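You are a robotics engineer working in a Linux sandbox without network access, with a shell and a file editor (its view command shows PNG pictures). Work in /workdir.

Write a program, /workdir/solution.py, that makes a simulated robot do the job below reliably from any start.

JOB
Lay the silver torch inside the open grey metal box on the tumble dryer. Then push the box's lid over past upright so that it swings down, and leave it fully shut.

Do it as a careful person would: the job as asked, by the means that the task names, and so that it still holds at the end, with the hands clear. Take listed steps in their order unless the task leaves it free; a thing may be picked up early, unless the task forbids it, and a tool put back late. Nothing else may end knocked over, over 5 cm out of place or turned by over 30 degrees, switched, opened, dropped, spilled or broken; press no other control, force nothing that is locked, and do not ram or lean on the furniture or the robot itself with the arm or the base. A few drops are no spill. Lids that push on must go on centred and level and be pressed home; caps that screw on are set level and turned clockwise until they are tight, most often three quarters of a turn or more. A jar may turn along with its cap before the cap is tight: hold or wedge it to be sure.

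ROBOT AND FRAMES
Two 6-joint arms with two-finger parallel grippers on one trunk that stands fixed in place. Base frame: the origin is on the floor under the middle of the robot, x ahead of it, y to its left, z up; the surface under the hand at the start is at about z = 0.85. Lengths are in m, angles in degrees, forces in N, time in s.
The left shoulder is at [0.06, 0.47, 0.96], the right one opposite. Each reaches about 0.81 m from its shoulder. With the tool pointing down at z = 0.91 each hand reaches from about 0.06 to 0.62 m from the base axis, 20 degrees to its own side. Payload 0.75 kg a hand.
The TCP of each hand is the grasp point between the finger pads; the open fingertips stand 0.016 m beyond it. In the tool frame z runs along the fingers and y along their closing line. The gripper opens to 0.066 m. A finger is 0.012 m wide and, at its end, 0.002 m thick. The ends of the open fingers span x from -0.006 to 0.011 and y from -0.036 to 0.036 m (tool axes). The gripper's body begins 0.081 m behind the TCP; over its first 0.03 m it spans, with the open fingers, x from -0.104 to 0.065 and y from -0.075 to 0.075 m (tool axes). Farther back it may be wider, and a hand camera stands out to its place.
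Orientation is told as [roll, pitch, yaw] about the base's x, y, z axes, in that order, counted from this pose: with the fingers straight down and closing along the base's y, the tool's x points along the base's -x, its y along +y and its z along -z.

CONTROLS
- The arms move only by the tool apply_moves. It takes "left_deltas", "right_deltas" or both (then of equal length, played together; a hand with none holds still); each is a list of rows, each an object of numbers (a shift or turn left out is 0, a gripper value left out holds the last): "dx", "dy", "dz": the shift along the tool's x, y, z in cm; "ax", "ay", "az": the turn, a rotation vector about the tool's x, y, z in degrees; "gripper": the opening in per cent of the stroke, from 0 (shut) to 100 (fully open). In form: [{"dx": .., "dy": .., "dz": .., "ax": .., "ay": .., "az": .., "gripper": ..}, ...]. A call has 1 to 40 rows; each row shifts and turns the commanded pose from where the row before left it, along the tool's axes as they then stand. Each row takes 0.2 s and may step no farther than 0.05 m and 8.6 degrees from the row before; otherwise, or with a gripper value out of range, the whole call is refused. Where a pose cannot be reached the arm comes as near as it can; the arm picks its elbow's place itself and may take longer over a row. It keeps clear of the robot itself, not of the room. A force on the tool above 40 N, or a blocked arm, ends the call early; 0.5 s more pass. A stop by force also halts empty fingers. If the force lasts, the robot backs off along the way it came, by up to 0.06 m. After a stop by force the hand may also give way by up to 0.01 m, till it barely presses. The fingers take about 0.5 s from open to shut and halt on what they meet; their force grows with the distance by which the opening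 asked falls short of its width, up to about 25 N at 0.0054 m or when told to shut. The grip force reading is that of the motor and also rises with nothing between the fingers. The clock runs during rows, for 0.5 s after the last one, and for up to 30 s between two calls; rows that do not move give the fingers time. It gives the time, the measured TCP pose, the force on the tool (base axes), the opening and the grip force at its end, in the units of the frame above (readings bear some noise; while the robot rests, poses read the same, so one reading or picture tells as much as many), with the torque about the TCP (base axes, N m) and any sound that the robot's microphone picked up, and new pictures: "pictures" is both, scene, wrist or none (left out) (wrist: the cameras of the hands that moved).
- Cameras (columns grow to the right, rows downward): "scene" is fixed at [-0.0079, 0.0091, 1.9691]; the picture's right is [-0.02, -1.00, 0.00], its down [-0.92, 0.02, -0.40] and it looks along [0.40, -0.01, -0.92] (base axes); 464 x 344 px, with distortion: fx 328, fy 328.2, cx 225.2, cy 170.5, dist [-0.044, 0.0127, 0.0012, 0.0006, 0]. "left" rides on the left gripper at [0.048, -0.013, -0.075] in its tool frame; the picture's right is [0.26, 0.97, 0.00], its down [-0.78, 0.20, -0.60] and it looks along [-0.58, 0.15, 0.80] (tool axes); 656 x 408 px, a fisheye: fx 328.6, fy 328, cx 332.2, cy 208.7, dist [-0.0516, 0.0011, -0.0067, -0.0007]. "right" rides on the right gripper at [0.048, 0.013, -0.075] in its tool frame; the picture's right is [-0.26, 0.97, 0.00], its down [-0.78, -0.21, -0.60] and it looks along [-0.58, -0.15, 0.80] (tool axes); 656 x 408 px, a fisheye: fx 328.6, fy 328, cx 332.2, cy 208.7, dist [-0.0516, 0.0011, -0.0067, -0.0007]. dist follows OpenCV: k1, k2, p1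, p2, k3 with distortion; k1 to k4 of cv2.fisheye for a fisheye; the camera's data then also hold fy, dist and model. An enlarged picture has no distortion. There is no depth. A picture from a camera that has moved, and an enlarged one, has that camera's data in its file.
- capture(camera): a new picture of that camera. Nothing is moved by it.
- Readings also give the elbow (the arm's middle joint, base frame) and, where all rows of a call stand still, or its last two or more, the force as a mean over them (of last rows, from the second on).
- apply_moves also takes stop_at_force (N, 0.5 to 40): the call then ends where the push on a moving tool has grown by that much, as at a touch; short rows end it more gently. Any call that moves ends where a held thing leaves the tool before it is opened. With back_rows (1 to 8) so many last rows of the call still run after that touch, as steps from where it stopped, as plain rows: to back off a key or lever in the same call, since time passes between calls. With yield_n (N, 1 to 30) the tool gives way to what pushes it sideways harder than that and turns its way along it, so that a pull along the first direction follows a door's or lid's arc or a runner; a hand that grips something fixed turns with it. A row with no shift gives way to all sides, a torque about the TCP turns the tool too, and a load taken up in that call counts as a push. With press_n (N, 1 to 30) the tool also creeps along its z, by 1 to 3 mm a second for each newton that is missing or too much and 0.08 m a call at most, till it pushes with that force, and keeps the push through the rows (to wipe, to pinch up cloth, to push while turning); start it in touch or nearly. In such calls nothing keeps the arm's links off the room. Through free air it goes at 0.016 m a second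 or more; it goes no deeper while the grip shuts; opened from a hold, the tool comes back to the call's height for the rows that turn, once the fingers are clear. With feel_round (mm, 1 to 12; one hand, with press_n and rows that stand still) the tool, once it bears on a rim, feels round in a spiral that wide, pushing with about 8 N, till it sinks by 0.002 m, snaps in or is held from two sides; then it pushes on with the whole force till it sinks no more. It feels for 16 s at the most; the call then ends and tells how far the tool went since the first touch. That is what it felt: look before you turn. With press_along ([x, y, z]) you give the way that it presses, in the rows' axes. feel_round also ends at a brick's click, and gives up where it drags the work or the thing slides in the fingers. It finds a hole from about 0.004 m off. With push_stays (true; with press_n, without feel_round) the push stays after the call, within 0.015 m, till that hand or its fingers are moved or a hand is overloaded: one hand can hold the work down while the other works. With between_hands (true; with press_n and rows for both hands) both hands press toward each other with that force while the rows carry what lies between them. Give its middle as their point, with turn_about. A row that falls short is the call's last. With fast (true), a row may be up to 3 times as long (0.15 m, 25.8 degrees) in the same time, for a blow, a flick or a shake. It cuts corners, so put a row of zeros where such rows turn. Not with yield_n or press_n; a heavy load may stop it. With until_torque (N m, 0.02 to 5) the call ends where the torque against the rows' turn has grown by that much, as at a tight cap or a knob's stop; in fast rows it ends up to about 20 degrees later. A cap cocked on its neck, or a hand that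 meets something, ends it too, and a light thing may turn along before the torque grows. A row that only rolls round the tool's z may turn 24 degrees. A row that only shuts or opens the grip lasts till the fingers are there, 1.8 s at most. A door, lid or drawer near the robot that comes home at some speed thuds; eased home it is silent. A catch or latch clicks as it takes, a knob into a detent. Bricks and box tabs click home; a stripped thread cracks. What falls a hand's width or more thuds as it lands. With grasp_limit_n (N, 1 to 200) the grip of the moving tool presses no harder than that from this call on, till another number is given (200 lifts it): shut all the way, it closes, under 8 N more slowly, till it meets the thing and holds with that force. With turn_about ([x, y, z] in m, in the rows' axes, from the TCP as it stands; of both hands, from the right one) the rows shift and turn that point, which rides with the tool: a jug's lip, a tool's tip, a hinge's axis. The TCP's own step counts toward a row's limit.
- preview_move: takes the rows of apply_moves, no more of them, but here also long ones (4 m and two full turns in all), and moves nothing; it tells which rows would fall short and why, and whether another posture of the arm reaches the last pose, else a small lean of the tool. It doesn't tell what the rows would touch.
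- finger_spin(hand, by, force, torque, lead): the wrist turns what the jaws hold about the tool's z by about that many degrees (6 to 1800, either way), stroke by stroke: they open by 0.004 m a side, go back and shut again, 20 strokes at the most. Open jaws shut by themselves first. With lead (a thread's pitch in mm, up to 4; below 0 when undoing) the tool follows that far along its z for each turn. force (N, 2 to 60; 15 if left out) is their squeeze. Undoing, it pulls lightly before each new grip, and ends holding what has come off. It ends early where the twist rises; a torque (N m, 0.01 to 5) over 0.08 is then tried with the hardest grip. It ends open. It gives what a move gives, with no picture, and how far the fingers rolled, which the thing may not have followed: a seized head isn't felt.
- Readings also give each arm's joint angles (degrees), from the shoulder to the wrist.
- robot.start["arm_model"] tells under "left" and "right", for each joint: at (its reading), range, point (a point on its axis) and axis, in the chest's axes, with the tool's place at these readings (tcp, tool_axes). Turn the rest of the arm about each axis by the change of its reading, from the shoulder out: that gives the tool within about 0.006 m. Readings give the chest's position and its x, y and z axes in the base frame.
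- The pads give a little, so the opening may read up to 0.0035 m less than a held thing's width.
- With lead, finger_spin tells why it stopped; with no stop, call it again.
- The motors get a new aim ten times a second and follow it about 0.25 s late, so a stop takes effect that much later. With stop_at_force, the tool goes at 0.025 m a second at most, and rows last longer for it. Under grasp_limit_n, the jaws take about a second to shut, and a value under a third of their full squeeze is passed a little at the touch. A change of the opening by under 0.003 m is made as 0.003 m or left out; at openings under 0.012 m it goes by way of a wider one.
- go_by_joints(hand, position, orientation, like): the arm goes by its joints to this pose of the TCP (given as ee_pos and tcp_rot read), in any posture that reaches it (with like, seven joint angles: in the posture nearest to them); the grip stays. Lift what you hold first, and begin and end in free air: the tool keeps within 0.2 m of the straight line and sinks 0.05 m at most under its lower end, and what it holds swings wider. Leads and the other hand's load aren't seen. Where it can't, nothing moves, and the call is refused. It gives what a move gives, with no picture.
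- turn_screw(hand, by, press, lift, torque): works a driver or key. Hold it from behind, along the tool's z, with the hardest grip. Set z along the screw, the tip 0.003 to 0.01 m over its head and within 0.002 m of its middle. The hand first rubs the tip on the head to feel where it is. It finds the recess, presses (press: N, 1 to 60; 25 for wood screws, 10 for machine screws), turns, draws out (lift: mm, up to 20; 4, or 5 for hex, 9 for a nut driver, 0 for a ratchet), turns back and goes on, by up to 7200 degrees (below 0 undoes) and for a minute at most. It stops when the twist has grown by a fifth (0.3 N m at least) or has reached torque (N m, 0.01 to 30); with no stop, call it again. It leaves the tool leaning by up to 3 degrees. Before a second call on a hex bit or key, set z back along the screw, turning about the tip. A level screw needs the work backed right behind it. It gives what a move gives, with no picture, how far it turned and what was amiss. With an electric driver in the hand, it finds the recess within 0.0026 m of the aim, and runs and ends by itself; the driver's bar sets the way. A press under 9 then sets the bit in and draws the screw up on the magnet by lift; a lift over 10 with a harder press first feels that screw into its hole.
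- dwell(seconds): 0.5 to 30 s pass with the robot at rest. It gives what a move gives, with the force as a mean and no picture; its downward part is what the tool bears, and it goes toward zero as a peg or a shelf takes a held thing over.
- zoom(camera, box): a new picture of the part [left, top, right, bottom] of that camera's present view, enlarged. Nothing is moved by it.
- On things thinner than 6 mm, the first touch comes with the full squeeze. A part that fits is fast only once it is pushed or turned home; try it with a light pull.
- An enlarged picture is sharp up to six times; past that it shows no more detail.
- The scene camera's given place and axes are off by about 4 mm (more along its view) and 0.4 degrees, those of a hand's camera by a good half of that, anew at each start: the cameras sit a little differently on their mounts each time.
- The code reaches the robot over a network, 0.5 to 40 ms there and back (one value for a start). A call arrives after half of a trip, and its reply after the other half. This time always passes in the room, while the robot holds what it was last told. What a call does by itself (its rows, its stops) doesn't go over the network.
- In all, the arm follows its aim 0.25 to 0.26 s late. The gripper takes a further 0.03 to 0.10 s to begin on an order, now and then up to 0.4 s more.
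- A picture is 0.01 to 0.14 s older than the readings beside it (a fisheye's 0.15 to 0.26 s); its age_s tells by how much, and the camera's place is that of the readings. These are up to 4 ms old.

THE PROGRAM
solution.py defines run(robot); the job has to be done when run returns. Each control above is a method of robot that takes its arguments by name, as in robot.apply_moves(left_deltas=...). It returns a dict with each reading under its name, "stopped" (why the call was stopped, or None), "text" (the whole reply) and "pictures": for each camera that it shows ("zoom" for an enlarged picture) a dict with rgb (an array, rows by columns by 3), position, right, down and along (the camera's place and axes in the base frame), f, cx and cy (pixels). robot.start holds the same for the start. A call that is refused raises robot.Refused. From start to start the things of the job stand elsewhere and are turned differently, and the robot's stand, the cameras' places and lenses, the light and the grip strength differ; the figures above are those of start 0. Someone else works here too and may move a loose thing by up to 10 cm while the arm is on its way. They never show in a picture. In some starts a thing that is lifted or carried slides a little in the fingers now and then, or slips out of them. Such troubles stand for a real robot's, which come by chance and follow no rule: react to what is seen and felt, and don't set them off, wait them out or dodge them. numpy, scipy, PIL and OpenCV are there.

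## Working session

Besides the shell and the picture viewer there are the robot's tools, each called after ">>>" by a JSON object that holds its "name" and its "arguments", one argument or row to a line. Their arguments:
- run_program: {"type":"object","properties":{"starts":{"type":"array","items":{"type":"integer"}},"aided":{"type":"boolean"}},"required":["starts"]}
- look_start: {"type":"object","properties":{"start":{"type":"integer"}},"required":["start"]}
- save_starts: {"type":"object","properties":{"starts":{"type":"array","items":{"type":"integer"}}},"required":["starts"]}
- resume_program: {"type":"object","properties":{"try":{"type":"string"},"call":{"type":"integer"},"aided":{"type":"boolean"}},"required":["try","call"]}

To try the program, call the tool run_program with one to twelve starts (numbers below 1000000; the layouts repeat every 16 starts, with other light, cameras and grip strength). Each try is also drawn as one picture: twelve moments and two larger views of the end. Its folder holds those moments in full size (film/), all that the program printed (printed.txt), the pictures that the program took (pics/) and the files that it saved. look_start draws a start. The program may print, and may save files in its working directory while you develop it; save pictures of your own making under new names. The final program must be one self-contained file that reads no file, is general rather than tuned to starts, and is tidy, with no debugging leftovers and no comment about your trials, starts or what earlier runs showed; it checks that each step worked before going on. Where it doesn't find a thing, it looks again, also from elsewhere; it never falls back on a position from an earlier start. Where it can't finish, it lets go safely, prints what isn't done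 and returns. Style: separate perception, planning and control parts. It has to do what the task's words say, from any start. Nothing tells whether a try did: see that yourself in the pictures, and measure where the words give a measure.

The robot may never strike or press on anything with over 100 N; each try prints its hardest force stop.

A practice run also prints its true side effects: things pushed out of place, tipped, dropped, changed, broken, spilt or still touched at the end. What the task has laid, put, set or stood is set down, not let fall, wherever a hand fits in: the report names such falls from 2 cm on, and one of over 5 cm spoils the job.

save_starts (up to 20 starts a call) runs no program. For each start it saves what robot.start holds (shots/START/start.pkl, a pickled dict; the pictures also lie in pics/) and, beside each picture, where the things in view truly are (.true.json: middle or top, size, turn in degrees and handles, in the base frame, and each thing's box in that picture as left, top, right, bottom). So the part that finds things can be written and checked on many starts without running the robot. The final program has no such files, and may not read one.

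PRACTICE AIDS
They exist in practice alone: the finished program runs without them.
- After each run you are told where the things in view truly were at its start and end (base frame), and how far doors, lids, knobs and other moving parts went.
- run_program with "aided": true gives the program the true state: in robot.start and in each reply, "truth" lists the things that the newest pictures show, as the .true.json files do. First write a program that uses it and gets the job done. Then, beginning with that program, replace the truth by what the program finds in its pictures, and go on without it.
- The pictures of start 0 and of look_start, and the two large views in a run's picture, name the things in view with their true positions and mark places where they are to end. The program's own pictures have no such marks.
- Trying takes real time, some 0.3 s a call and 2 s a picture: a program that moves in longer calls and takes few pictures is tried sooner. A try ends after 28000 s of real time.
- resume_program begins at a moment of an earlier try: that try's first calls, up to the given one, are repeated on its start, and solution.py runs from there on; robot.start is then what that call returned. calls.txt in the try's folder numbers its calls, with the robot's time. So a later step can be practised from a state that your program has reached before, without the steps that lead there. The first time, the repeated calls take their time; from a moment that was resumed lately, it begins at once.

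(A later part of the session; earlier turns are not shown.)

```bash
cd /workdir; cat dev/src/1_geometry.py dev/src/2a_core.py
```

```text
"""Lay the torch in the open box on the dryer, then tip the box's lid shut.

The file has four parts: geometry, perception, planning and control. The scene
camera finds the things, the hand cameras place them against the fingers, the left
hand moves the torch and the right hand pushes the lid. Units: metres and degrees.
"""
from contextlib import suppress
from dataclasses import dataclass, replace
from functools import reduce

import cv2
import numpy as np

# ======================================================================================
# Geometry: shapes of the things and of the hand, and shared mathematics
# ======================================================================================

TOP_Z = 0.85
UP = np.array([0.0, 0.0, 1.0])
TOOL_DOWN = np.diag([-1.0, 1.0, -1.0])
STROKE = 0.066
CLUTTER_HEIGHTS = (0.012, 0.075)    # of small things such as pegs, and of their basket

# Box frame: x along the hinge, y from the hinge to the lock, origin under its middle.
BOX_HALF = np.array([0.124, 0.0845])
BOX_HEIGHT = 0.0525
BOX_FLOOR = 0.004
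BOX_WALL = 0.002
HINGE = np.array([0.0, -0.0855, 0.0535])
LID_DEPTH = 0.024
LID_OPEN = 105.0

# Torch frame: x along its axis towards the head, z up, origin in its middle.
TORCH_STATIONS = np.array([-0.083, 0.023, 0.045, 0.083])
TORCH_RADII = np.array([0.0147, 0.0147, 0.0215, 0.0215])
TORCH_BALANCE = 0.01
TORCH_SLOPE = 3.2
TORCH_AXIS_HEIGHT = 0.0195
GROOVES = np.array([0.052, 0.058, 0.0645])
SWITCH = np.array([0.009, 0.0, 0.016])
SWITCH_HALF = (0.009, 0.0055)
USUAL_ROLL = -18.0      # how far round from the top the switch is, unless the torch has rolled


def rot(axis, degrees):
    """Rotation matrices about axis 0, 1 or 2, for a number or an array of angles."""
    angle = np.radians(np.asarray(degrees, float))
    i, j = (axis + 1) % 3, (axis + 2) % 3
    matrix = np.zeros(angle.shape + (3, 3))
    matrix[..., axis, axis] = 1
    matrix[..., i, i] = matrix[..., j, j] = np.cos(angle)
    matrix[..., j, i] = np.sin(angle)
    matrix[..., i, j] = -np.sin(angle)
    return matrix


def wrap(degrees):
    return (degrees + 180.0) % 360.0 - 180.0


def norm(vectors):
    return np.linalg.norm(vectors, axis=-1)


def unit(vectors):
    return vectors / np.maximum(norm(vectors), 1e-12)[..., None]


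def vec(*parts):
    return np.stack(np.broadcast_arrays(*parts), -1).astype(float)


def rotation_vector(matrix):
    return np.degrees(cv2.Rodrigues(matrix)[0].ravel())


@dataclass(frozen=True)
class Frame:
    """A rigid placement, or a batch of them along leading axes."""
    origin: np.ndarray
    axes: np.ndarray

    def __call__(self, points):
        return points @ np.swapaxes(self.axes, -1, -2) + self.origin[..., None, :]

    def __matmul__(self, inner):
        shift = (self.axes @ inner.origin[..., None])[..., 0]
        return Frame(self.origin + shift, self.axes @ inner.axes)

    def inverse(self):
        back = np.swapaxes(self.axes, -1, -2)
        return Frame(-(back @ self.origin[..., None])[..., 0], back)

    def shifted(self, shift):
        return Frame(self.origin + shift, self.axes)

    def rolled(self, degrees):
        return Frame(self.origin, self.axes @ rot(0, degrees))

    @property
    def roll(self):
        return np.degrees(np.arctan2(self.axes[..., 2, 1], self.axes[..., 2, 2]))

    @property
    def heading(self):
        return np.degrees(np.arctan2(self.axes[..., 1, 0], self.axes[..., 0, 0]))


def tool_axes(yaw, pitch, roll):
    """Tool pointing down, then pitched towards the heading `yaw` and rolled about it."""
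    return rot(2, yaw) @ rot(0, roll) @ rot(1, -np.asarray(pitch)) @ TOOL_DOWN


def tool_angles(axes):
    """The yaw, pitch and roll of tool_axes."""
    m = axes @ TOOL_DOWN
    return np.degrees([np.arctan2(-m[0, 1], m[1, 1]), np.arctan2(m[2, 0], m[2, 2]),
                       np.arcsin(m[2, 1])])


def lying_torch(x, y, heading, ground=TOP_Z):
    return Frame(vec(x, y, ground + TORCH_AXIS_HEIGHT), rot(2, heading) @ rot(1, -TORCH_SLOPE))


def resting_torch(x, y, heading, box):
    """The torch at this place, borne by the top, the box's floor or the box's rim."""
    stations = np.linspace(-0.081, 0.081, 55)
    local = (box.inverse() @ lying_torch(x, y, heading))(vec(stations, 0, 0))
    inward = (BOX_HALF - np.abs(local[:, :2])).min(-1)
    ground = np.where(inward > 0, BOX_FLOOR, 0.0)
    if inward.max() > 0.008 and inward.min() < -0.004:
        ground[np.abs(inward) < 0.003] = BOX_HEIGHT
    height = TOP_Z + ground + torch_radius(stations)
    tail, head = np.ix_(np.flatnonzero(stations < TORCH_BALANCE), np.flatnonzero(stations > TORCH_BALANCE))
    slope = (height[head] - height[tail]) / (stations[head] - stations[tail])
    middle = height[tail] - slope * stations[tail]
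    best = np.unravel_index((middle + slope * TORCH_BALANCE).argmax(), slope.shape)
    rise = np.degrees(np.arctan(slope[best]))
    return Frame(vec(x, y, middle[best]), rot(2, heading) @ rot(1, -rise))


def standing_box(x, y, heading):
    return Frame(vec(x, y, TOP_Z), rot(2, heading))


def placing(frame):
    return np.array([*frame.origin[:2], frame.heading])


def lid_frame(angle):
    """The lid in the box frame; at angle 0 its points have their box coordinates."""
    turn = rot(0, angle)
    return Frame(HINGE - turn @ HINGE, turn)


def torch_radius(station):
    return np.interp(station, TORCH_STATIONS, TORCH_RADII)


def block_distance(beyond):
    """The distance to a block, from how far a point lies beyond each pair of its faces."""
    return norm(np.maximum(beyond, 0)) + np.minimum(beyond.max(-1), 0)


def box_distance(points, box):
    """How far the points are from the walls and the lid of the open box."""
    local = box.inverse()(points)
    aside = np.abs(block_distance(np.abs(local[..., :2]) - BOX_HALF + BOX_WALL / 2)) - BOX_WALL / 2
    walls = np.hypot(aside, np.maximum(local[..., 2] - BOX_HEIGHT, 0))
    in_lid = lid_frame(LID_OPEN).inverse()(local) - UP * (HINGE[2] + LID_DEPTH / 2)
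    return np.minimum(walls, block_distance(np.abs(in_lid) - (*BOX_HALF, LID_DEPTH / 2)))


def maximise(score, mean, spread, rounds=25, count=400):
    """Cross-entropy search. `score` rates an array of parameter rows at once."""
    random = np.random.default_rng(0)
    mean, root = np.asarray(mean, float), np.diag(np.asarray(spread, float))
    best, best_value = mean, -np.inf
    for tries in [8 * count] + [count] * rounds:
        rows = mean + random.standard_normal((tries, len(mean))) @ root.T
        rows[0] = best
        values = score(rows)
        elite = rows[np.argsort(-values)[:count // 8]]
        best, best_value = elite[0], values.max()
        scatter = (elite - mean).T @ (elite - mean) / len(elite)
        root = np.linalg.cholesky(0.75 * scatter + 0.25 * root @ root.T)
        mean = elite.mean(0)
    return best, best_value


# ======================================================================================
# Perception: the shapes of the box and the torch are fitted to the edges in pictures
# ======================================================================================

DIRECTIONS = 16


class EdgeMap:
    """For each direction, how well each pixel agrees with an edge that brightens that way."""

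    def __init__(self, rgb, usable):
        self.light = cv2.GaussianBlur(np.log(rgb.astype(np.float32).mean(-1) + 12), (0, 0), 1.0)
        gx, gy = (cv2.Sobel(self.light, cv2.CV_32F, *order, scale=1 / 8) for order in ((1, 0), (0, 1)))
        size = np.hypot(gx, gy) + 1e-6
        self.detail = cv2.GaussianBlur(size ** 2 / (size ** 2 + 0.02 ** 2), (0, 0), 1.0)
        rows, columns = np.indices(size.shape, np.float32)
        beside = [cv2.remap(size, columns + sign * gx / size, rows + sign * gy / size,
                            cv2.INTER_LINEAR) for sign in (-1, 1)]
        faint = max(3 * np.median(size[usable]), 0.008) if usable.any() else 1
        self.strength = (size >= np.maximum(*beside)) * usable * size / (size + 2 * faint)
        self.angle = np.degrees(np.arctan2(gy, gx))
        self.levels = {}

    def level(self, blur):
        """The maps of all directions blurred by so many pixels, and the side of their cells."""
        cell = max(int(blur / 3 + 0.9), 1)
        if blur not in self.levels:
            size = [side // cell + (side % cell > 0) for side in self.angle.shape]
            maps = np.empty((DIRECTIONS, *size), np.float32)
            for index in range(DIRECTIONS):
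                agreeing = np.exp(-(wrap(self.angle - index * 360 / DIRECTIONS) / 24) ** 2)
                coarse = cv2.resize(self.strength * agreeing, size[::-1], interpolation=cv2.INTER_AREA)
                maps[index] = np.tanh(cv2.GaussianBlur(coarse, (0, 0), blur / cell) * blur * 3.2)
            maps -= maps.mean(0)
            self.levels[blur] = maps.astype(np.float16)
        return self.levels[blur], cell


@dataclass(frozen=True)
class Outline:
    """Edge samples of a thing. Seen along a ray, the side towards ray x tangent should be
    the brighter one; `reverse` is what an edge of the opposite sense counts."""
    points: np.ndarray
    tangents: np.ndarray
    weight: np.ndarray
    reverse: np.ndarray

    @staticmethod
    def join(parts):
        columns = [(points, np.broadcast_to(tangents, points.shape),
                    np.broadcast_to(weight, len(points)), np.broadcast_to(reverse, len(points)))
                   for points, tangents, weight, reverse in parts]
        return Outline(*(np.concatenate(column) for column in zip(*columns)))

    def only(self, keep):
        return Outline(self.points[keep], self.tangents[keep], self.weight[keep], self.reverse[keep])


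def direction_index(tangents):
    angle = np.degrees(np.arctan2(tangents[..., 1], tangents[..., 0])) + 90
    return np.round(angle * DIRECTIONS / 360).astype(int) % DIRECTIONS


class View:
    """A picture with its camera. An enlarged picture knows the whole that it is part of."""

    def __init__(self, picture, name=None, whole=None):
        self.picture, self.rgb = picture, picture["rgb"]
        self.name, self.whole = name, whole
        self.camera = Frame(np.array(picture["position"]),
                            np.column_stack([picture[k] for k in ("right", "down", "along")]))
        self.usable = np.zeros(self.rgb.shape[:2], bool)
        self.usable[3:-3, 3:-3] = True
        self._edges = None

    @property
    def edges(self):
        self._edges = self._edges or EdgeMap(self.rgb, self.usable)
        return self._edges

    def project(self, points):
        p = self.picture
        x, y, z = np.moveaxis((points - self.camera.origin) @ self.camera.axes, -1, 0)
        if p.get("model") == "fisheye":
            off_axis = np.maximum(np.hypot(x, y), 1e-9)
            angle = np.minimum(np.arctan2(off_axis, z), 1.4)
            scale = angle * np.polyval([*p["dist"][::-1], 1], angle ** 2) / off_axis
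            a, b = x * scale, y * scale
        else:
            a, b = x / z, y / z
            if p.get("model") == "radial":
                k1, k2, p1, p2, k3 = p["dist"]
                r2 = a * a + b * b
                gain = np.polyval([k3, k2, k1, 1], r2)
                a, b = (a * gain + 2 * p1 * a * b + p2 * (r2 + 2 * a * a),
                        b * gain + 2 * p2 * a * b + p1 * (r2 + 2 * b * b))
        return vec(p["cx"] + p["f"] * a, p["cy"] + p.get("fy", p["f"]) * b)

    def pixels(self, points):
        height, width = self.usable.shape
        u, v = np.moveaxis(np.round(self.project(points)).astype(int), -1, 0)
        return np.clip(v, 0, height - 1), np.clip(u, 0, width - 1)

    def sees(self, points):
        return self.usable[self.pixels(points)]

    def cover(self, points, margin):
        """The part of the picture that the points span."""
        hull = cv2.convexHull(np.round(self.project(points)).astype(np.int32))
        cover = np.zeros(self.usable.shape, np.uint8)
        cv2.fillConvexPoly(cover, hull, 1)
        cv2.polylines(cover, [hull], True, 1, 2 * margin)
        return cover > 0

    def matcher(self, outline, near, blur):
        """A function that rates placements of the outline, all close to `near`, from 0 to 1."""
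        points = near(outline.points)
        outline = outline.only(self.sees(points))
        points, ahead = near(outline.points), near(outline.points + 0.001 * outline.tangents)
        index = direction_index(self.project(ahead) - self.project(points))
        opposite = (index + DIRECTIONS // 2) % DIRECTIONS
        maps, cell = self.edges.level(blur)
        weight = outline.weight / max(outline.weight.sum(), 10)

        def rate(frames):
            v, u = (pixel // cell for pixel in self.pixels(frames(outline.points)))
            return np.maximum(maps[index, v, u], outline.reverse * maps[opposite, v, u]) @ weight

        return rate

    def from_above(self, centre, half, cell):
        """The level area round `centre` as a camera in the same place would see it, if it
        looked straight down. A thing then keeps its look wherever it lies in the area."""
        x, y = (np.arange(c + h, c - h, -cell) for c, h in zip(centre, half))
        grid = vec(x[:, None], y, centre[2])
        u, v = np.moveaxis(self.project(grid).astype(np.float32), -1, 0)
        rgb = cv2.remap(self.rgb, u, v, cv2.INTER_CUBIC, borderMode=cv2.BORDER_REPLICATE)
        eye = self.camera.origin
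        plan = View({"rgb": rgb, "position": eye, "right": (0, -1, 0), "down": (-1, 0, 0),
                     "along": (0, 0, -1), "f": (eye[2] - centre[2]) / cell,
                     "cx": (y[0] - eye[1]) / cell, "cy": (x[0] - eye[0]) / cell})
        plan.usable &= self.sees(grid)
        return plan, grid


class HandView(View):
    """A hand camera's picture, without the fingers and the dark rim of the lens."""

    def __init__(self, picture, tool, width, name=None):
        super().__init__(picture, name)
        self.tool = tool
        rows, columns = np.indices(self.usable.shape)
        self.usable &= np.hypot(columns - picture["cx"], rows - picture["cy"]) < 0.95 * picture["f"]
        fingers = np.zeros(self.usable.shape, bool)
        for side in (-1, 1):
            finger = [(x, side * (width / 2 + y), 0.016 - 0.062 * f) for f in np.linspace(0, 1.4, 12)
                      for x in (-0.006 - 0.022 * f, 0.011 + 0.019 * min(f, 1))
                      for y in (0, 0.002 + 0.03 * f)]
            fingers |= self.cover(tool(np.array(finger)), 9)
        grey = cv2.GaussianBlur(self.rgb.mean(-1), (0, 0), 1.5)
        black = fingers & (grey < 1.5 * np.percentile(grey[fingers & self.usable], 35) + 6)
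        self.usable &= cv2.dilate(black.astype(np.uint8), np.ones((11, 11))) == 0


def rectangle_edges(half, z, step=0.008):
    """Points and tangents round a level rectangle, without its rounded corners."""
    points, tangents = [], []
    for axis, sign in ((0, 1), (0, -1), (1, 1), (1, -1)):
        reach = half[axis] - 0.012
        along = np.linspace(-reach, reach, int(2 * reach / step) + 1)
        points.append(vec(along, sign * half[1], z) if axis == 0 else vec(sign * half[0], along, z))
        tangents.append(np.tile(np.eye(3)[axis] * (sign if axis == 0 else -sign), (len(along), 1)))
    return np.concatenate(points), np.concatenate(tangents)


def shell_hit(eye, rays, closed_z, open_z):
    """Distance along each ray to a tray with the box's footprint; infinite where it misses."""
    low, high = vec(*-BOX_HALF, min(closed_z, open_z)), vec(*BOX_HALF, max(closed_z, open_z))
    nearest = np.full(len(rays), np.inf)
    for axis, place in ((0, low[0]), (0, high[0]), (1, low[1]), (1, high[1]), (2, closed_z)):
        distance = (place - eye[axis]) / (rays[:, axis] + 1e-12)
        hit = eye + distance[:, None] * rays
        inside = ((hit > low - 1e-6) & (hit < high + 1e-6)).all(-1) & (distance > 0)
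        nearest = np.where(inside, np.minimum(nearest, distance), nearest)
    return nearest


def box_outline(eye, lid_angle, parts=("body", "lid")):
    """The edges of the box that can be seen from `eye`, in the box frame."""
    lid, lid_top = lid_frame(lid_angle), HINGE[2] + LID_DEPTH
    edges = []
    if "body" in parts:
        edges += [(*rectangle_edges(BOX_HALF, BOX_HEIGHT), 1.3, 1),
                  (*rectangle_edges(BOX_HALF - 0.002, 0.001), 0.25, 1),
                  (*rectangle_edges(BOX_HALF - 0.005, BOX_FLOOR), 0.8, 1)]
    if "lid" in parts:
        for z in (HINGE[2], lid_top):
            points, tangents = rectangle_edges(BOX_HALF, z)
            edges.append((lid(points), tangents @ lid.axes.T, 1, 1))
    edges = Outline.join(edges)

    def first_hit(points):
        rays = unit(points - eye)
        return np.minimum(shell_hit(eye, rays, BOX_FLOOR, BOX_HEIGHT),
                          shell_hit(lid.inverse()(eye[None])[0], rays @ lid.axes, lid_top, HINGE[2]))

    aside = 0.004 * unit(np.cross(edges.points - eye, edges.tangents))
    free = [np.isinf(first_hit(edges.points + sign * aside)) for sign in (1, -1)]
    against_room = free[0] != free[1]
    tangents = np.where((against_room & free[1])[:, None], -edges.tangents, edges.tangents)
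    outline = Outline(edges.points, tangents, edges.weight * np.where(against_room, 1, 0.75),
                      np.where(against_room, 0.5, 1))
    return outline.only(first_hit(edges.points) > norm(edges.points - eye) - 0.003)


def shows_switch(eye, within=73):
    return abs(np.degrees(np.arctan2(eye[1], eye[2] - SWITCH[2]))) < within


def torch_outline(eye):
    """The edges of the torch that can be seen from `eye`, in the torch frame."""
    axis = np.array([1.0, 0, 0])
    towards = unit(eye * (0, 1, 1))
    across = np.cross(axis, towards)
    parts = []
    stations = np.linspace(-0.078, 0.08, 40)
    flare = (torch_radius(stations + 0.001) - torch_radius(stations - 0.001)) / 0.002
    radii = torch_radius(stations)
    lean = np.clip((radii + flare * (eye[0] - stations)) / norm(eye[1:]), -0.95, 0.95)[:, None]
    for side in (-1, 1):
        outward = lean * towards + side * np.sqrt(1 - lean ** 2) * across
        parts.append((stations[:, None] * axis + radii[:, None] * outward,
                      axis + flare[:, None] * outward, 1 + (stations > TORCH_STATIONS[1]) * 0.5, 1))
    angles = np.radians(np.linspace(-60, 60, 8))[:, None]
    outward = np.cos(angles) * towards + np.sin(angles) * across
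    for station in (-0.082, -0.064, *GROOVES, 0.083):
        end = abs(station) > 0.08
        rim = -outward if end and (eye[0] - station) * station > 0 else outward
        parts.append((station * axis + torch_radius(station) * rim, np.cross(axis, rim),
                      1 if end else 0.3, 1))
    for side in (-1, 1) if shows_switch(eye) else ():
        long = vec(np.linspace(-0.006, 0.006, 5), side * SWITCH_HALF[1], 0)
        short = vec(side * SWITCH_HALF[0], np.linspace(-0.003, 0.003, 3), 0)
        parts += [(SWITCH + long, -side * axis, 2, 0), (SWITCH + short, (0, side, 0), 2, 0)]
    return Outline.join(parts)


def eye_in(frame, view):
    return frame.inverse()(view.camera.origin[None])[0]


def fit(views, rater, place, start, spread, blurs, prior=0.0):
    """Search, coarse to fine, for the parameters with which `place(view, rows)` makes a
    thing match the views. Returns them and the worst match. `rater(view, near, blur)` gives the
    function that rates placements; `prior` is the cost of straying by one `spread`."""
    start, spread = np.asarray(start, float), np.asarray(spread, float)
    row = start
    for blur in blurs:
        rates = [rater(view, place(view, row), blur) for view in views]

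        def matches(rows):
            return [rate(place(view, rows)) for view, rate in zip(views, rates)]

        def score(rows):
            return np.mean(matches(rows), 0) - prior * (((rows - start) / spread) ** 2).sum(-1)

        row, _ = maximise(score, row, spread * max(blur / blurs[0], 0.25), 14, 50 * len(start) + 50)
    return row, float(min(matches(row)))


def sweep(view, outline_at, place, centre, half, cell, count):
    """Try `place(x, y, heading)` all over an area. Returns the best few x, y, heading."""
    plan, grid = view.from_above(centre, half, cell)
    height, width = plan.usable.shape
    pad = int(0.3 / cell)
    maps = np.pad(plan.edges.level(1.6)[0].astype(np.float32), ((0, 0), (pad, pad), (pad, pad)))
    middle = plan.project(np.asarray(centre))
    best, best_heading = np.full((height, width), -np.inf), np.zeros((height, width))
    for heading in range(-180, 180, 5):
        frame = place(centre[0], centre[1], heading)
        outline = outline_at(eye_in(frame, plan)).only(slice(None, None, 2))
        pixels = plan.project(frame(outline.points))
        index = direction_index(plan.project(frame(outline.points + 0.001 * outline.tangents)) - pixels)
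        corners = np.clip(np.round(pixels - middle).astype(int) + pad, 0, 2 * pad)
        total = np.zeros((height, width), np.float32)
        for (u, v), k, weight, reverse in zip(corners, index, outline.weight, outline.reverse):
            window = maps[:, v:v + height, u:u + width]
            opposite = window[(k + DIRECTIONS // 2) % DIRECTIONS]
            total += float(weight) * np.maximum(window[k], float(reverse) * opposite)
        total /= outline.weight.sum()
        best_heading[total > best] = heading
        best = np.maximum(best, total)
    return [np.array([*grid[at][:2], best_heading[at]]) for at in peaks(best, grid, 0.025, count)]


def bias_of(rows):
    """Rows of shift and turn as a Frame: how a hand truly lies from where it is read."""
    return Frame(rows[..., :3], rot(2, rows[..., 5]) @ rot(1, rows[..., 4]) @ rot(0, rows[..., 3]))


def truly(tool, bias):
    return Frame(tool.origin + bias.origin, bias.axes @ tool.axes)


def as_read(tool, bias):
    return Frame(tool.origin - bias.origin, bias.axes.T @ tool.axes)


def apparent(thing, view, bias):
    """Where a thing seems to be in a hand's picture when the hand has this bias."""
    return view.tool @ truly(view.tool, bias).inverse() @ thing
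```

```bash
cd /workdir; cat dev/src/2b_find.py dev/src/2c_cameras.py
```

```text
def box_rater(lid_angle, parts=("body", "lid")):
    return lambda view, near, blur: view.matcher(
        box_outline(eye_in(near, view), lid_angle, parts), near, blur)


def grey_share(view, box):
    """How much of the box's place in the picture is grey: neither white nor the robot's black."""
    shade = view.edges.light - np.percentile(view.edges.light[view.usable], 90)
    cover = view.cover(box(box_outline(eye_in(box, view), LID_OPEN).points), 1) & view.usable
    return (cover & (shade > -1.35) & (shade < -0.25)).sum() / max(cover.sum(), 1)


def patch(stations, offsets, z):
    return vec(np.reshape(stations, (-1, 1)), offsets, z).reshape(-1, 3)


def switch_contrast(view, torches):
    """How much darker the switch is than the metal before and behind it."""
    spots = [SWITCH + patch(shift + np.array([-0.005, 0, 0.005]), (-0.003, 0.003), 0)
             for shift in (0, -0.019, 0.019)]
    light = [view.edges.light[view.pixels(torches(spot))].mean(-1) for spot in spots]
    return np.clip(np.minimum(light[1], light[2]) - light[0], 0, 0.4)


def surface_likeness(plan, torches):
    """High for an evenly lit strip that is full of detail and has plain ground on one side."""
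    stations = np.linspace(-0.078, 0.078, 27)
    radii = torch_radius(stations)[:, None]
    body = plan.pixels(torches(patch(stations, radii * (-0.6, -0.2, 0.2, 0.6), 0)))
    detail, light = plan.edges.detail[body], plan.edges.light[body]
    thirds = detail.reshape(*detail.shape[:-1], 3, -1).mean(-1)
    uneven = np.abs(light - np.median(light, -1, keepdims=True)).mean(-1)
    beside = [plan.edges.detail[plan.pixels(torches(patch(stations, side * (radii + (0.01, 0.018, 0.026)), 0)))].mean(-1)
              for side in (-1, 1)]
    return 1.4 * thirds.min(-1) - np.minimum(*beside) - 2.2 * uneven


def groove_contrast(view, near, torches):
    """How much darker the three grooves round the head are than the metal between them."""
    eye = eye_in(near, view)
    facing = np.degrees(np.arctan2(-eye[1], eye[2]))
    arc = rot(0, facing + np.linspace(-60, 60, 13)) @ (TORCH_RADII[-1] * UP)
    stations = GROOVES[:, None, None] + np.array([[0], [-0.003], [0.003]])
    points = (vec(stations, 0, 0) + arc).reshape(-1, 3)
    light = view.edges.light[view.pixels(torches(points))]
    light = light.reshape(*light.shape[:-1], 3, 3, -1).mean(-1)
    return np.clip(light[..., 1:].min(-1) - light[..., 0], -0.1, 0.1).sum(-1)


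def torch_rater(surface=0.0, grooves=0.0):
    """Rates by the edges, the switch if it shows, and with these weights by surface and grooves."""
    def rater(view, near, blur):
        eye = eye_in(near, view)
        edges = view.matcher(torch_outline(eye), near, blur)
        return lambda torches: (edges(torches)
                                + (shows_switch(eye) and 0.75 * switch_contrast(view, torches))
                                + (surface and surface * surface_likeness(view, torches))
                                + (grooves and grooves * groove_contrast(view, near, torches)))
    return rater


def colourful(view):
    light = np.log(cv2.GaussianBlur(view.rgb.astype(np.float32), (0, 0), 1.0) + 10)
    tint = light - light.mean(-1, keepdims=True)
    return np.ptp(tint - np.median(tint[view.usable], 0), axis=-1) > 0.55


def dark_spots(plan, grid, count):
    """Places that may be the switch: small, dark and with lighter grey all round."""
    light = plan.edges.light
    reach = round(0.015 / norm(grid[0, 0] - grid[0, 1]))
    around = []
    for angle in np.radians(np.arange(0, 360, 30)):
        ray = np.zeros((2 * reach + 1,) * 2, np.uint8)
        end = reach + np.round(reach * np.array([np.cos(angle), np.sin(angle)])).astype(int)
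        around.append(cv2.dilate(light, cv2.line(ray, (reach, reach), tuple(end), 1)))
    depth = cv2.GaussianBlur(np.sort(around, 0)[:4].mean(0) - light, (0, 0), 2.0)
    depth *= plan.usable & (cv2.blur(colourful(plan).astype(np.float32), (reach, reach)) < 0.3)
    return [grid[at] for at in peaks(depth, grid, 0.015, count)]


def peaks(values, grid, apart, count):
    values = values.copy()
    for _ in range(count):
        at = np.unravel_index(values.argmax(), values.shape)
        yield at
        values[norm(grid - grid[at]) < apart] = -np.inf


def guesses_by_switch(view, centre, half, count):
    """x, y and heading of what looks like a torch with its switch up, best first."""
    level = TOP_Z + TORCH_AXIS_HEIGHT + SWITCH[2]
    plan, grid = view.from_above((*centre[:2], level), half, 0.0015)
    if not plan.usable.any():
        return []

    def place(_, rows):
        return lying_torch(*rows.T).rolled(USUAL_ROLL)

    headings, starts = np.arange(-180, 180, 4.0), []
    for spot in dark_spots(plan, grid, 60):
        middles = spot - rot(2, headings) @ rot(0, USUAL_ROLL) @ SWITCH
        rows = np.column_stack([middles[:, :2], headings])
        torches = place(plan, rows)
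        likeness = surface_likeness(plan, torches) + switch_contrast(plan, torches)
        starts.append((likeness.max(), rows[likeness.argmax() - np.array([0, len(rows) // 2])]))
    found = [fit([plan], torch_rater(surface=1), place, row, (0.002, 0.002, 4), (1.5,))
             for _, both_ways in sorted(starts, key=lambda start: -start[0])[:count] for row in both_ways]
    return [row for row, _ in sorted(found, key=lambda result: -result[1])]


def guesses_by_grooves(view, centre, half, count):
    """x, y and heading of torches whose head would explain three fine dark lines, best first."""
    level = TOP_Z + TORCH_AXIS_HEIGHT + TORCH_RADII[-1] + 0.003
    plan, grid = view.from_above((*centre[:2], level), half, 0.001)
    rows, columns = np.indices(plan.usable.shape, np.float32)

    def at(image, direction, offsets):
        return [cv2.remap(image, columns - float(offset * direction[1]), rows - float(offset * direction[0]),
                          cv2.INTER_LINEAR) for offset in offsets]

    headings, depths = np.arange(0, 180, 7.5), []
    for along, across, _ in np.swapaxes(rot(2, headings), -1, -2):
        band = np.mean(at(plan.edges.light, across, range(-8, 9, 2)), 0)
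        valley = np.min(at(band, along, (-3, 3)), 0) - band
        depths.append(np.min(at(valley, along, (-6.25, 0, 6.25)), 0) * plan.usable)
    depths = np.array([cv2.GaussianBlur(np.clip(depth, 0, 0.06), (0, 0), 5) for depth in depths])
    return [np.array([*(grid[peak] - GROOVES[1] * rot(2, heading)[:, 0])[:2], heading])
            for peak in peaks(depths.max(0), grid, 0.04, count)
            for heading in headings[depths[:, peak[0], peak[1]].argmax()] - np.array([0, 180])]


def fit_torch(view, row, box):
    """The torch near x, y and heading `row` in a close-up: its match, and its rolled frame."""
    def refine(torch, roll, spread, blurs):
        row = placing(torch)
        head = lying_torch(*row) @ Frame(vec(GROOVES[1], 0, 0), np.eye(3))
        lift = head.inverse() @ resting_torch(*row, box)

        def place(_, rows):
            x, y, turn, more_roll = rows.T
            return (head @ Frame(vec(x, y, 0), rot(2, turn)) @ lift).rolled(roll + more_roll)

        change, match = fit([view], torch_rater(0.5, 1), place, np.zeros(4), spread, blurs, 0.002)
        return match, place(view, change)

    _, torch = refine(lying_torch(*row), 180, (0.003, 0.005, 6, 0.1), (2.5, 1.5))
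    rolls = np.arange(-100, 100, 2)
    contrast = switch_contrast(view, resting_torch(*placing(torch), box).rolled(rolls))
    roll = rolls[contrast > 0.9 * contrast.max()].mean() if contrast.max() > 0.15 else 180
    return refine(torch, roll, (0.002, 0.003, 2, 10), (1.5,))


def fit_box(view, row):
    row, match = fit([view], box_rater(LID_OPEN), lambda _, rows: standing_box(*rows.T),
                     row, (0.01, 0.01, 2), (2.0, 1.2))
    return match, row


def find_clutter(view, centre, half):
    """Upright cylinders (x, y, radius, height) that cover the coloured things in an area."""
    cell = 0.003
    plan, grid = view.from_above((*centre[:2], TOP_Z + CLUTTER_HEIGHTS[1]), half, cell)
    lit = plan.rgb.max(-1) > 0.45 * np.percentile(plan.rgb.max(-1), 75)
    blobs = (colourful(plan) & plan.usable).astype(np.uint8)
    cv2.drawContours(blobs, cv2.findContours(blobs, cv2.RETR_EXTERNAL, cv2.CHAIN_APPROX_NONE)[0], -1, 1, -1)
    eye, found = view.camera.origin, []
    for _ in range(60):
        inward = cv2.distanceTransform(blobs | ~plan.usable, cv2.DIST_L2, 5) * blobs * cell
        at = np.unravel_index(inward.argmax(), inward.shape)
        if inward[at] < 0.004:
            break
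        disc = norm(grid - grid[at]) < 1.1 * inward[at] + 0.006
        blobs[disc] = 0
        if lit[disc].mean() > 0.5:
            height = CLUTTER_HEIGHTS[int(inward[at] > 0.035)]
            place = eye + (grid[at] - eye) * (eye[2] - TOP_Z - height) / (eye[2] - grid[at][2])
            found.append((*place[:2], inward[at], height))
    return found


def newness(before, after, torch):
    """From 0 to 1: whether two pictures from one camera differ all along the torch's place."""
    stations = np.linspace(-0.075, 0.075, 18)
    body = patch(stations, torch_radius(stations)[:, None] * (-0.6, 0, 0.6), 0)
    change = after.edges.light - before.edges.light
    differs = np.abs(change[after.pixels(torch.rolled(-torch.roll)(body))] - np.median(change)) > 0.08
    return min(differs.reshape(3, -1).mean(-1).min() / 0.4, 1)


def intrusion(torch, box):
    """From 0 to 1: whether a torch in this place would go through the box's wall or lid."""
    stations = np.linspace(-0.065, 0.065, 14)
    depth = (torch_radius(stations) - box_distance(torch(vec(stations, 0, 0)), box)).max()
    return np.clip(depth / 0.005 - 1, 0, 1)


def changed_places(before, after, centre, half):
    """Up to three places where two pictures from one camera differ, the plainest first."""
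    (old, grid), (new, _) = (view.from_above(centre, half, 0.004) for view in (before, after))
    change = new.edges.light - old.edges.light
    change = np.clip(np.abs(change - np.median(change)) - 0.03, 0, 0.15) * new.usable
    change = cv2.GaussianBlur(change.astype(np.float32), (0, 0), 8)
    return [grid[at] for at in peaks(change, grid, 0.1, 3) if change[at] > 0.008]


WORK_CENTRE = np.array([0.52, 0.12, TOP_Z])
WORK_HALF = np.array([0.32, 0.48])
BOX_MATCH = 0.22            # least matches that count as having found a thing
TORCH_MATCH = 0.7
SURE_TORCH_MATCH = 0.9
HAND_BOX_MATCH = 0.28
HAND_TORCH_MATCH = 0.28
OPEN_LID_MATCH = 0.28
GREY_SHARE = 0.7
BIAS_SPREAD = (0.008, 0.008, 0.008, 3, 3, 3)


def box_middle(row):
    return standing_box(*row)(np.array([[0, -0.04, 0.06]]))[0]


def same_place(box, other):
    corners = vec(*np.array([BOX_HALF, -BOX_HALF]).T, 0)
    return norm(box(corners) - other(corners)).max() < 0.009


def bias_by_box(views, box):
    """The bias with which a hand's views show the box where it is; None if they do not."""
    row, match = fit(views, box_rater(LID_OPEN), lambda view, rows: apparent(box, view, bias_of(rows)),
                     np.zeros(6), BIAS_SPREAD, (14, 7, 3.5, 2), prior=0.003)
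    note("bias", match, row * (1000, 1000, 1000, 1, 1, 1))
    return bias_of(row) if match > HAND_BOX_MATCH else None


def fit_torch_by_hand(views, place, start, spread):
    """The parameters with which `place` puts the torch into a hand's views, or None."""
    blurs = (16, 8, 4, 2.5)
    fits = [fit(views, torch_rater(grooves=0.5), place, start, spread, blurs[first:], prior=0.003)
            for first in range(3)]
    row, match = max(fits, key=lambda result: result[1])
    switch_in_sight = all(shows_switch(eye_in(place(view, row), view), 45) for view in views)
    note("by hand", len(row), match, switch_in_sight, row * ([1000] * 3 + [1] * (len(row) - 3)))
    return row if match > HAND_TORCH_MATCH + 0.22 * switch_in_sight else None


def bias_by_torch(views, torch, shift):
    """The bias, close to `shift`, with which a hand's views show the torch where it is."""
    row = fit_torch_by_hand(
        views, lambda view, rows: apparent(torch.rolled(rows[..., 6]), view, bias_of(rows)),
        (*shift, 0, 0, 0, 0), (*BIAS_SPREAD, 10))
    return None if row is None else bias_of(row)


def grip_in_view(view, grip):
    """The held torch in the tool frame, corrected by the hand's camera where that can tell."""
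    eye = eye_in(view.tool @ grip, view)
    looks_into_head = norm(eye[1:]) - SWITCH[2] < 0.25 * (eye[0] - SWITCH[0])
    row = None if looks_into_head else fit_torch_by_hand(
        [view], lambda _, rows: view.tool @ grip @ bias_of(rows),
        np.zeros(6), (0.012, 0.002, 0.005, 12, 7, 2))
    return grip if row is None else grip @ bias_of(row)


class Cameras:
    """Takes pictures and finds things in them; each find is checked in a close-up."""

    def __init__(self, robot):
        self.robot = robot
        self.first_scene = View(robot.start["pictures"]["scene"], "scene")

    def scene(self):
        return View(self.robot.capture(camera="scene")["pictures"]["scene"], "scene")

    def close_up(self, view, centre, radius):
        whole = view.whole or view
        reach = radius * whole.camera.axes[:, :2] @ (4 / 3, 1)
        size = np.array(whole.usable.shape[::-1])
        low = np.clip(whole.project(centre - reach), 0, size - 24)
        high = np.clip(whole.project(centre + reach), low + 24, size)
        reply = self.robot.zoom(camera=whole.name, box=[int(value) for value in (*low, *high)])
        return View(reply["pictures"]["zoom"], whole.name, whole)

    def find_box(self, view, seen_before=None):
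        """The match and frame of what looks most like the open box."""
        def plausible(row):
            nearby = seen_before and norm(row[:2] - seen_before.origin[:2]) < 0.13
            return nearby or grey_share(view, standing_box(*row)) > GREY_SHARE

        guesses = sweep(view, lambda eye: box_outline(eye, LID_OPEN), standing_box,
                        WORK_CENTRE + BOX_HEIGHT * UP, WORK_HALF, 0.005, 10)
        guesses = list(filter(plausible, guesses))[:3] + ([placing(seen_before)] if seen_before else [])
        if not guesses:
            return 0.0, None
        _, row = max((fit_box(view, guess) for guess in guesses), key=lambda result: result[0])
        match, row = fit_box(self.close_up(view, box_middle(row), 0.19), row)
        box = standing_box(*row)
        note("box", match, row)
        confirmed = seen_before and same_place(box, seen_before)
        return match + (0.06 if confirmed else 0), box

    def likely_places(self, view):
        """Where the torch may be: where the scene has changed, or something looks like it."""
        if view.name == "scene":
            yield from changed_places(self.first_scene, view, WORK_CENTRE + TORCH_AXIS_HEIGHT * UP, WORK_HALF)
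        for row in guesses_by_switch(view, WORK_CENTRE, WORK_HALF, 10)[:6]:
            yield lying_torch(*row).origin
        if view.whole or view.name != "scene":
            for row in guesses_by_grooves(view, WORK_CENTRE, WORK_HALF, 2):
                yield lying_torch(*row).origin

    def torch_near(self, view, place, box):
        """The match and frame of what looks most like the torch in a close-up of this place."""
        near, half = self.close_up(view, place, 0.125), (0.15, 0.15)
        guesses = guesses_by_grooves(near, place, half, 2) + guesses_by_switch(near, place, half, 4)[:3]
        found = []
        for match, torch in (fit_torch(near, row, box) for row in guesses):
            new = newness(self.first_scene, near.whole, torch) if view.name == "scene" else 0
            found.append((match + 0.3 * (new - intrusion(torch, box)), torch))
        match, torch = max(found, key=lambda result: result[0])
        note("torch", match, placing(torch), torch.roll, torch.origin[2], 'at', place)
        return match, torch

    def find_torch(self, view, box):
        """The best match and its frame. Places are tried until one leaves no doubt."""
        best_match, best, tried = TORCH_MATCH, None, []
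        for place in self.likely_places(view):
            while all(norm(place - other) > 0.05 for other in tried):
                tried.append(place)
                match, torch = self.torch_near(view, place, box)
                if match > best_match:
                    best_match, best, place = match, torch, torch.origin
            if best_match > SURE_TORCH_MATCH:
                break
        return best_match, best

    def lid_is_open(self, box):
        view = self.close_up(self.scene(), box_middle(placing(box)), 0.19)
        _, match = fit([view], box_rater(LID_OPEN, ("lid",)), lambda _, rows: standing_box(*rows.T),
                       placing(box), (0.004, 0.004, 0.5), (1.5,))
        note("open lid", match)
        return match > OPEN_LID_MATCH
```

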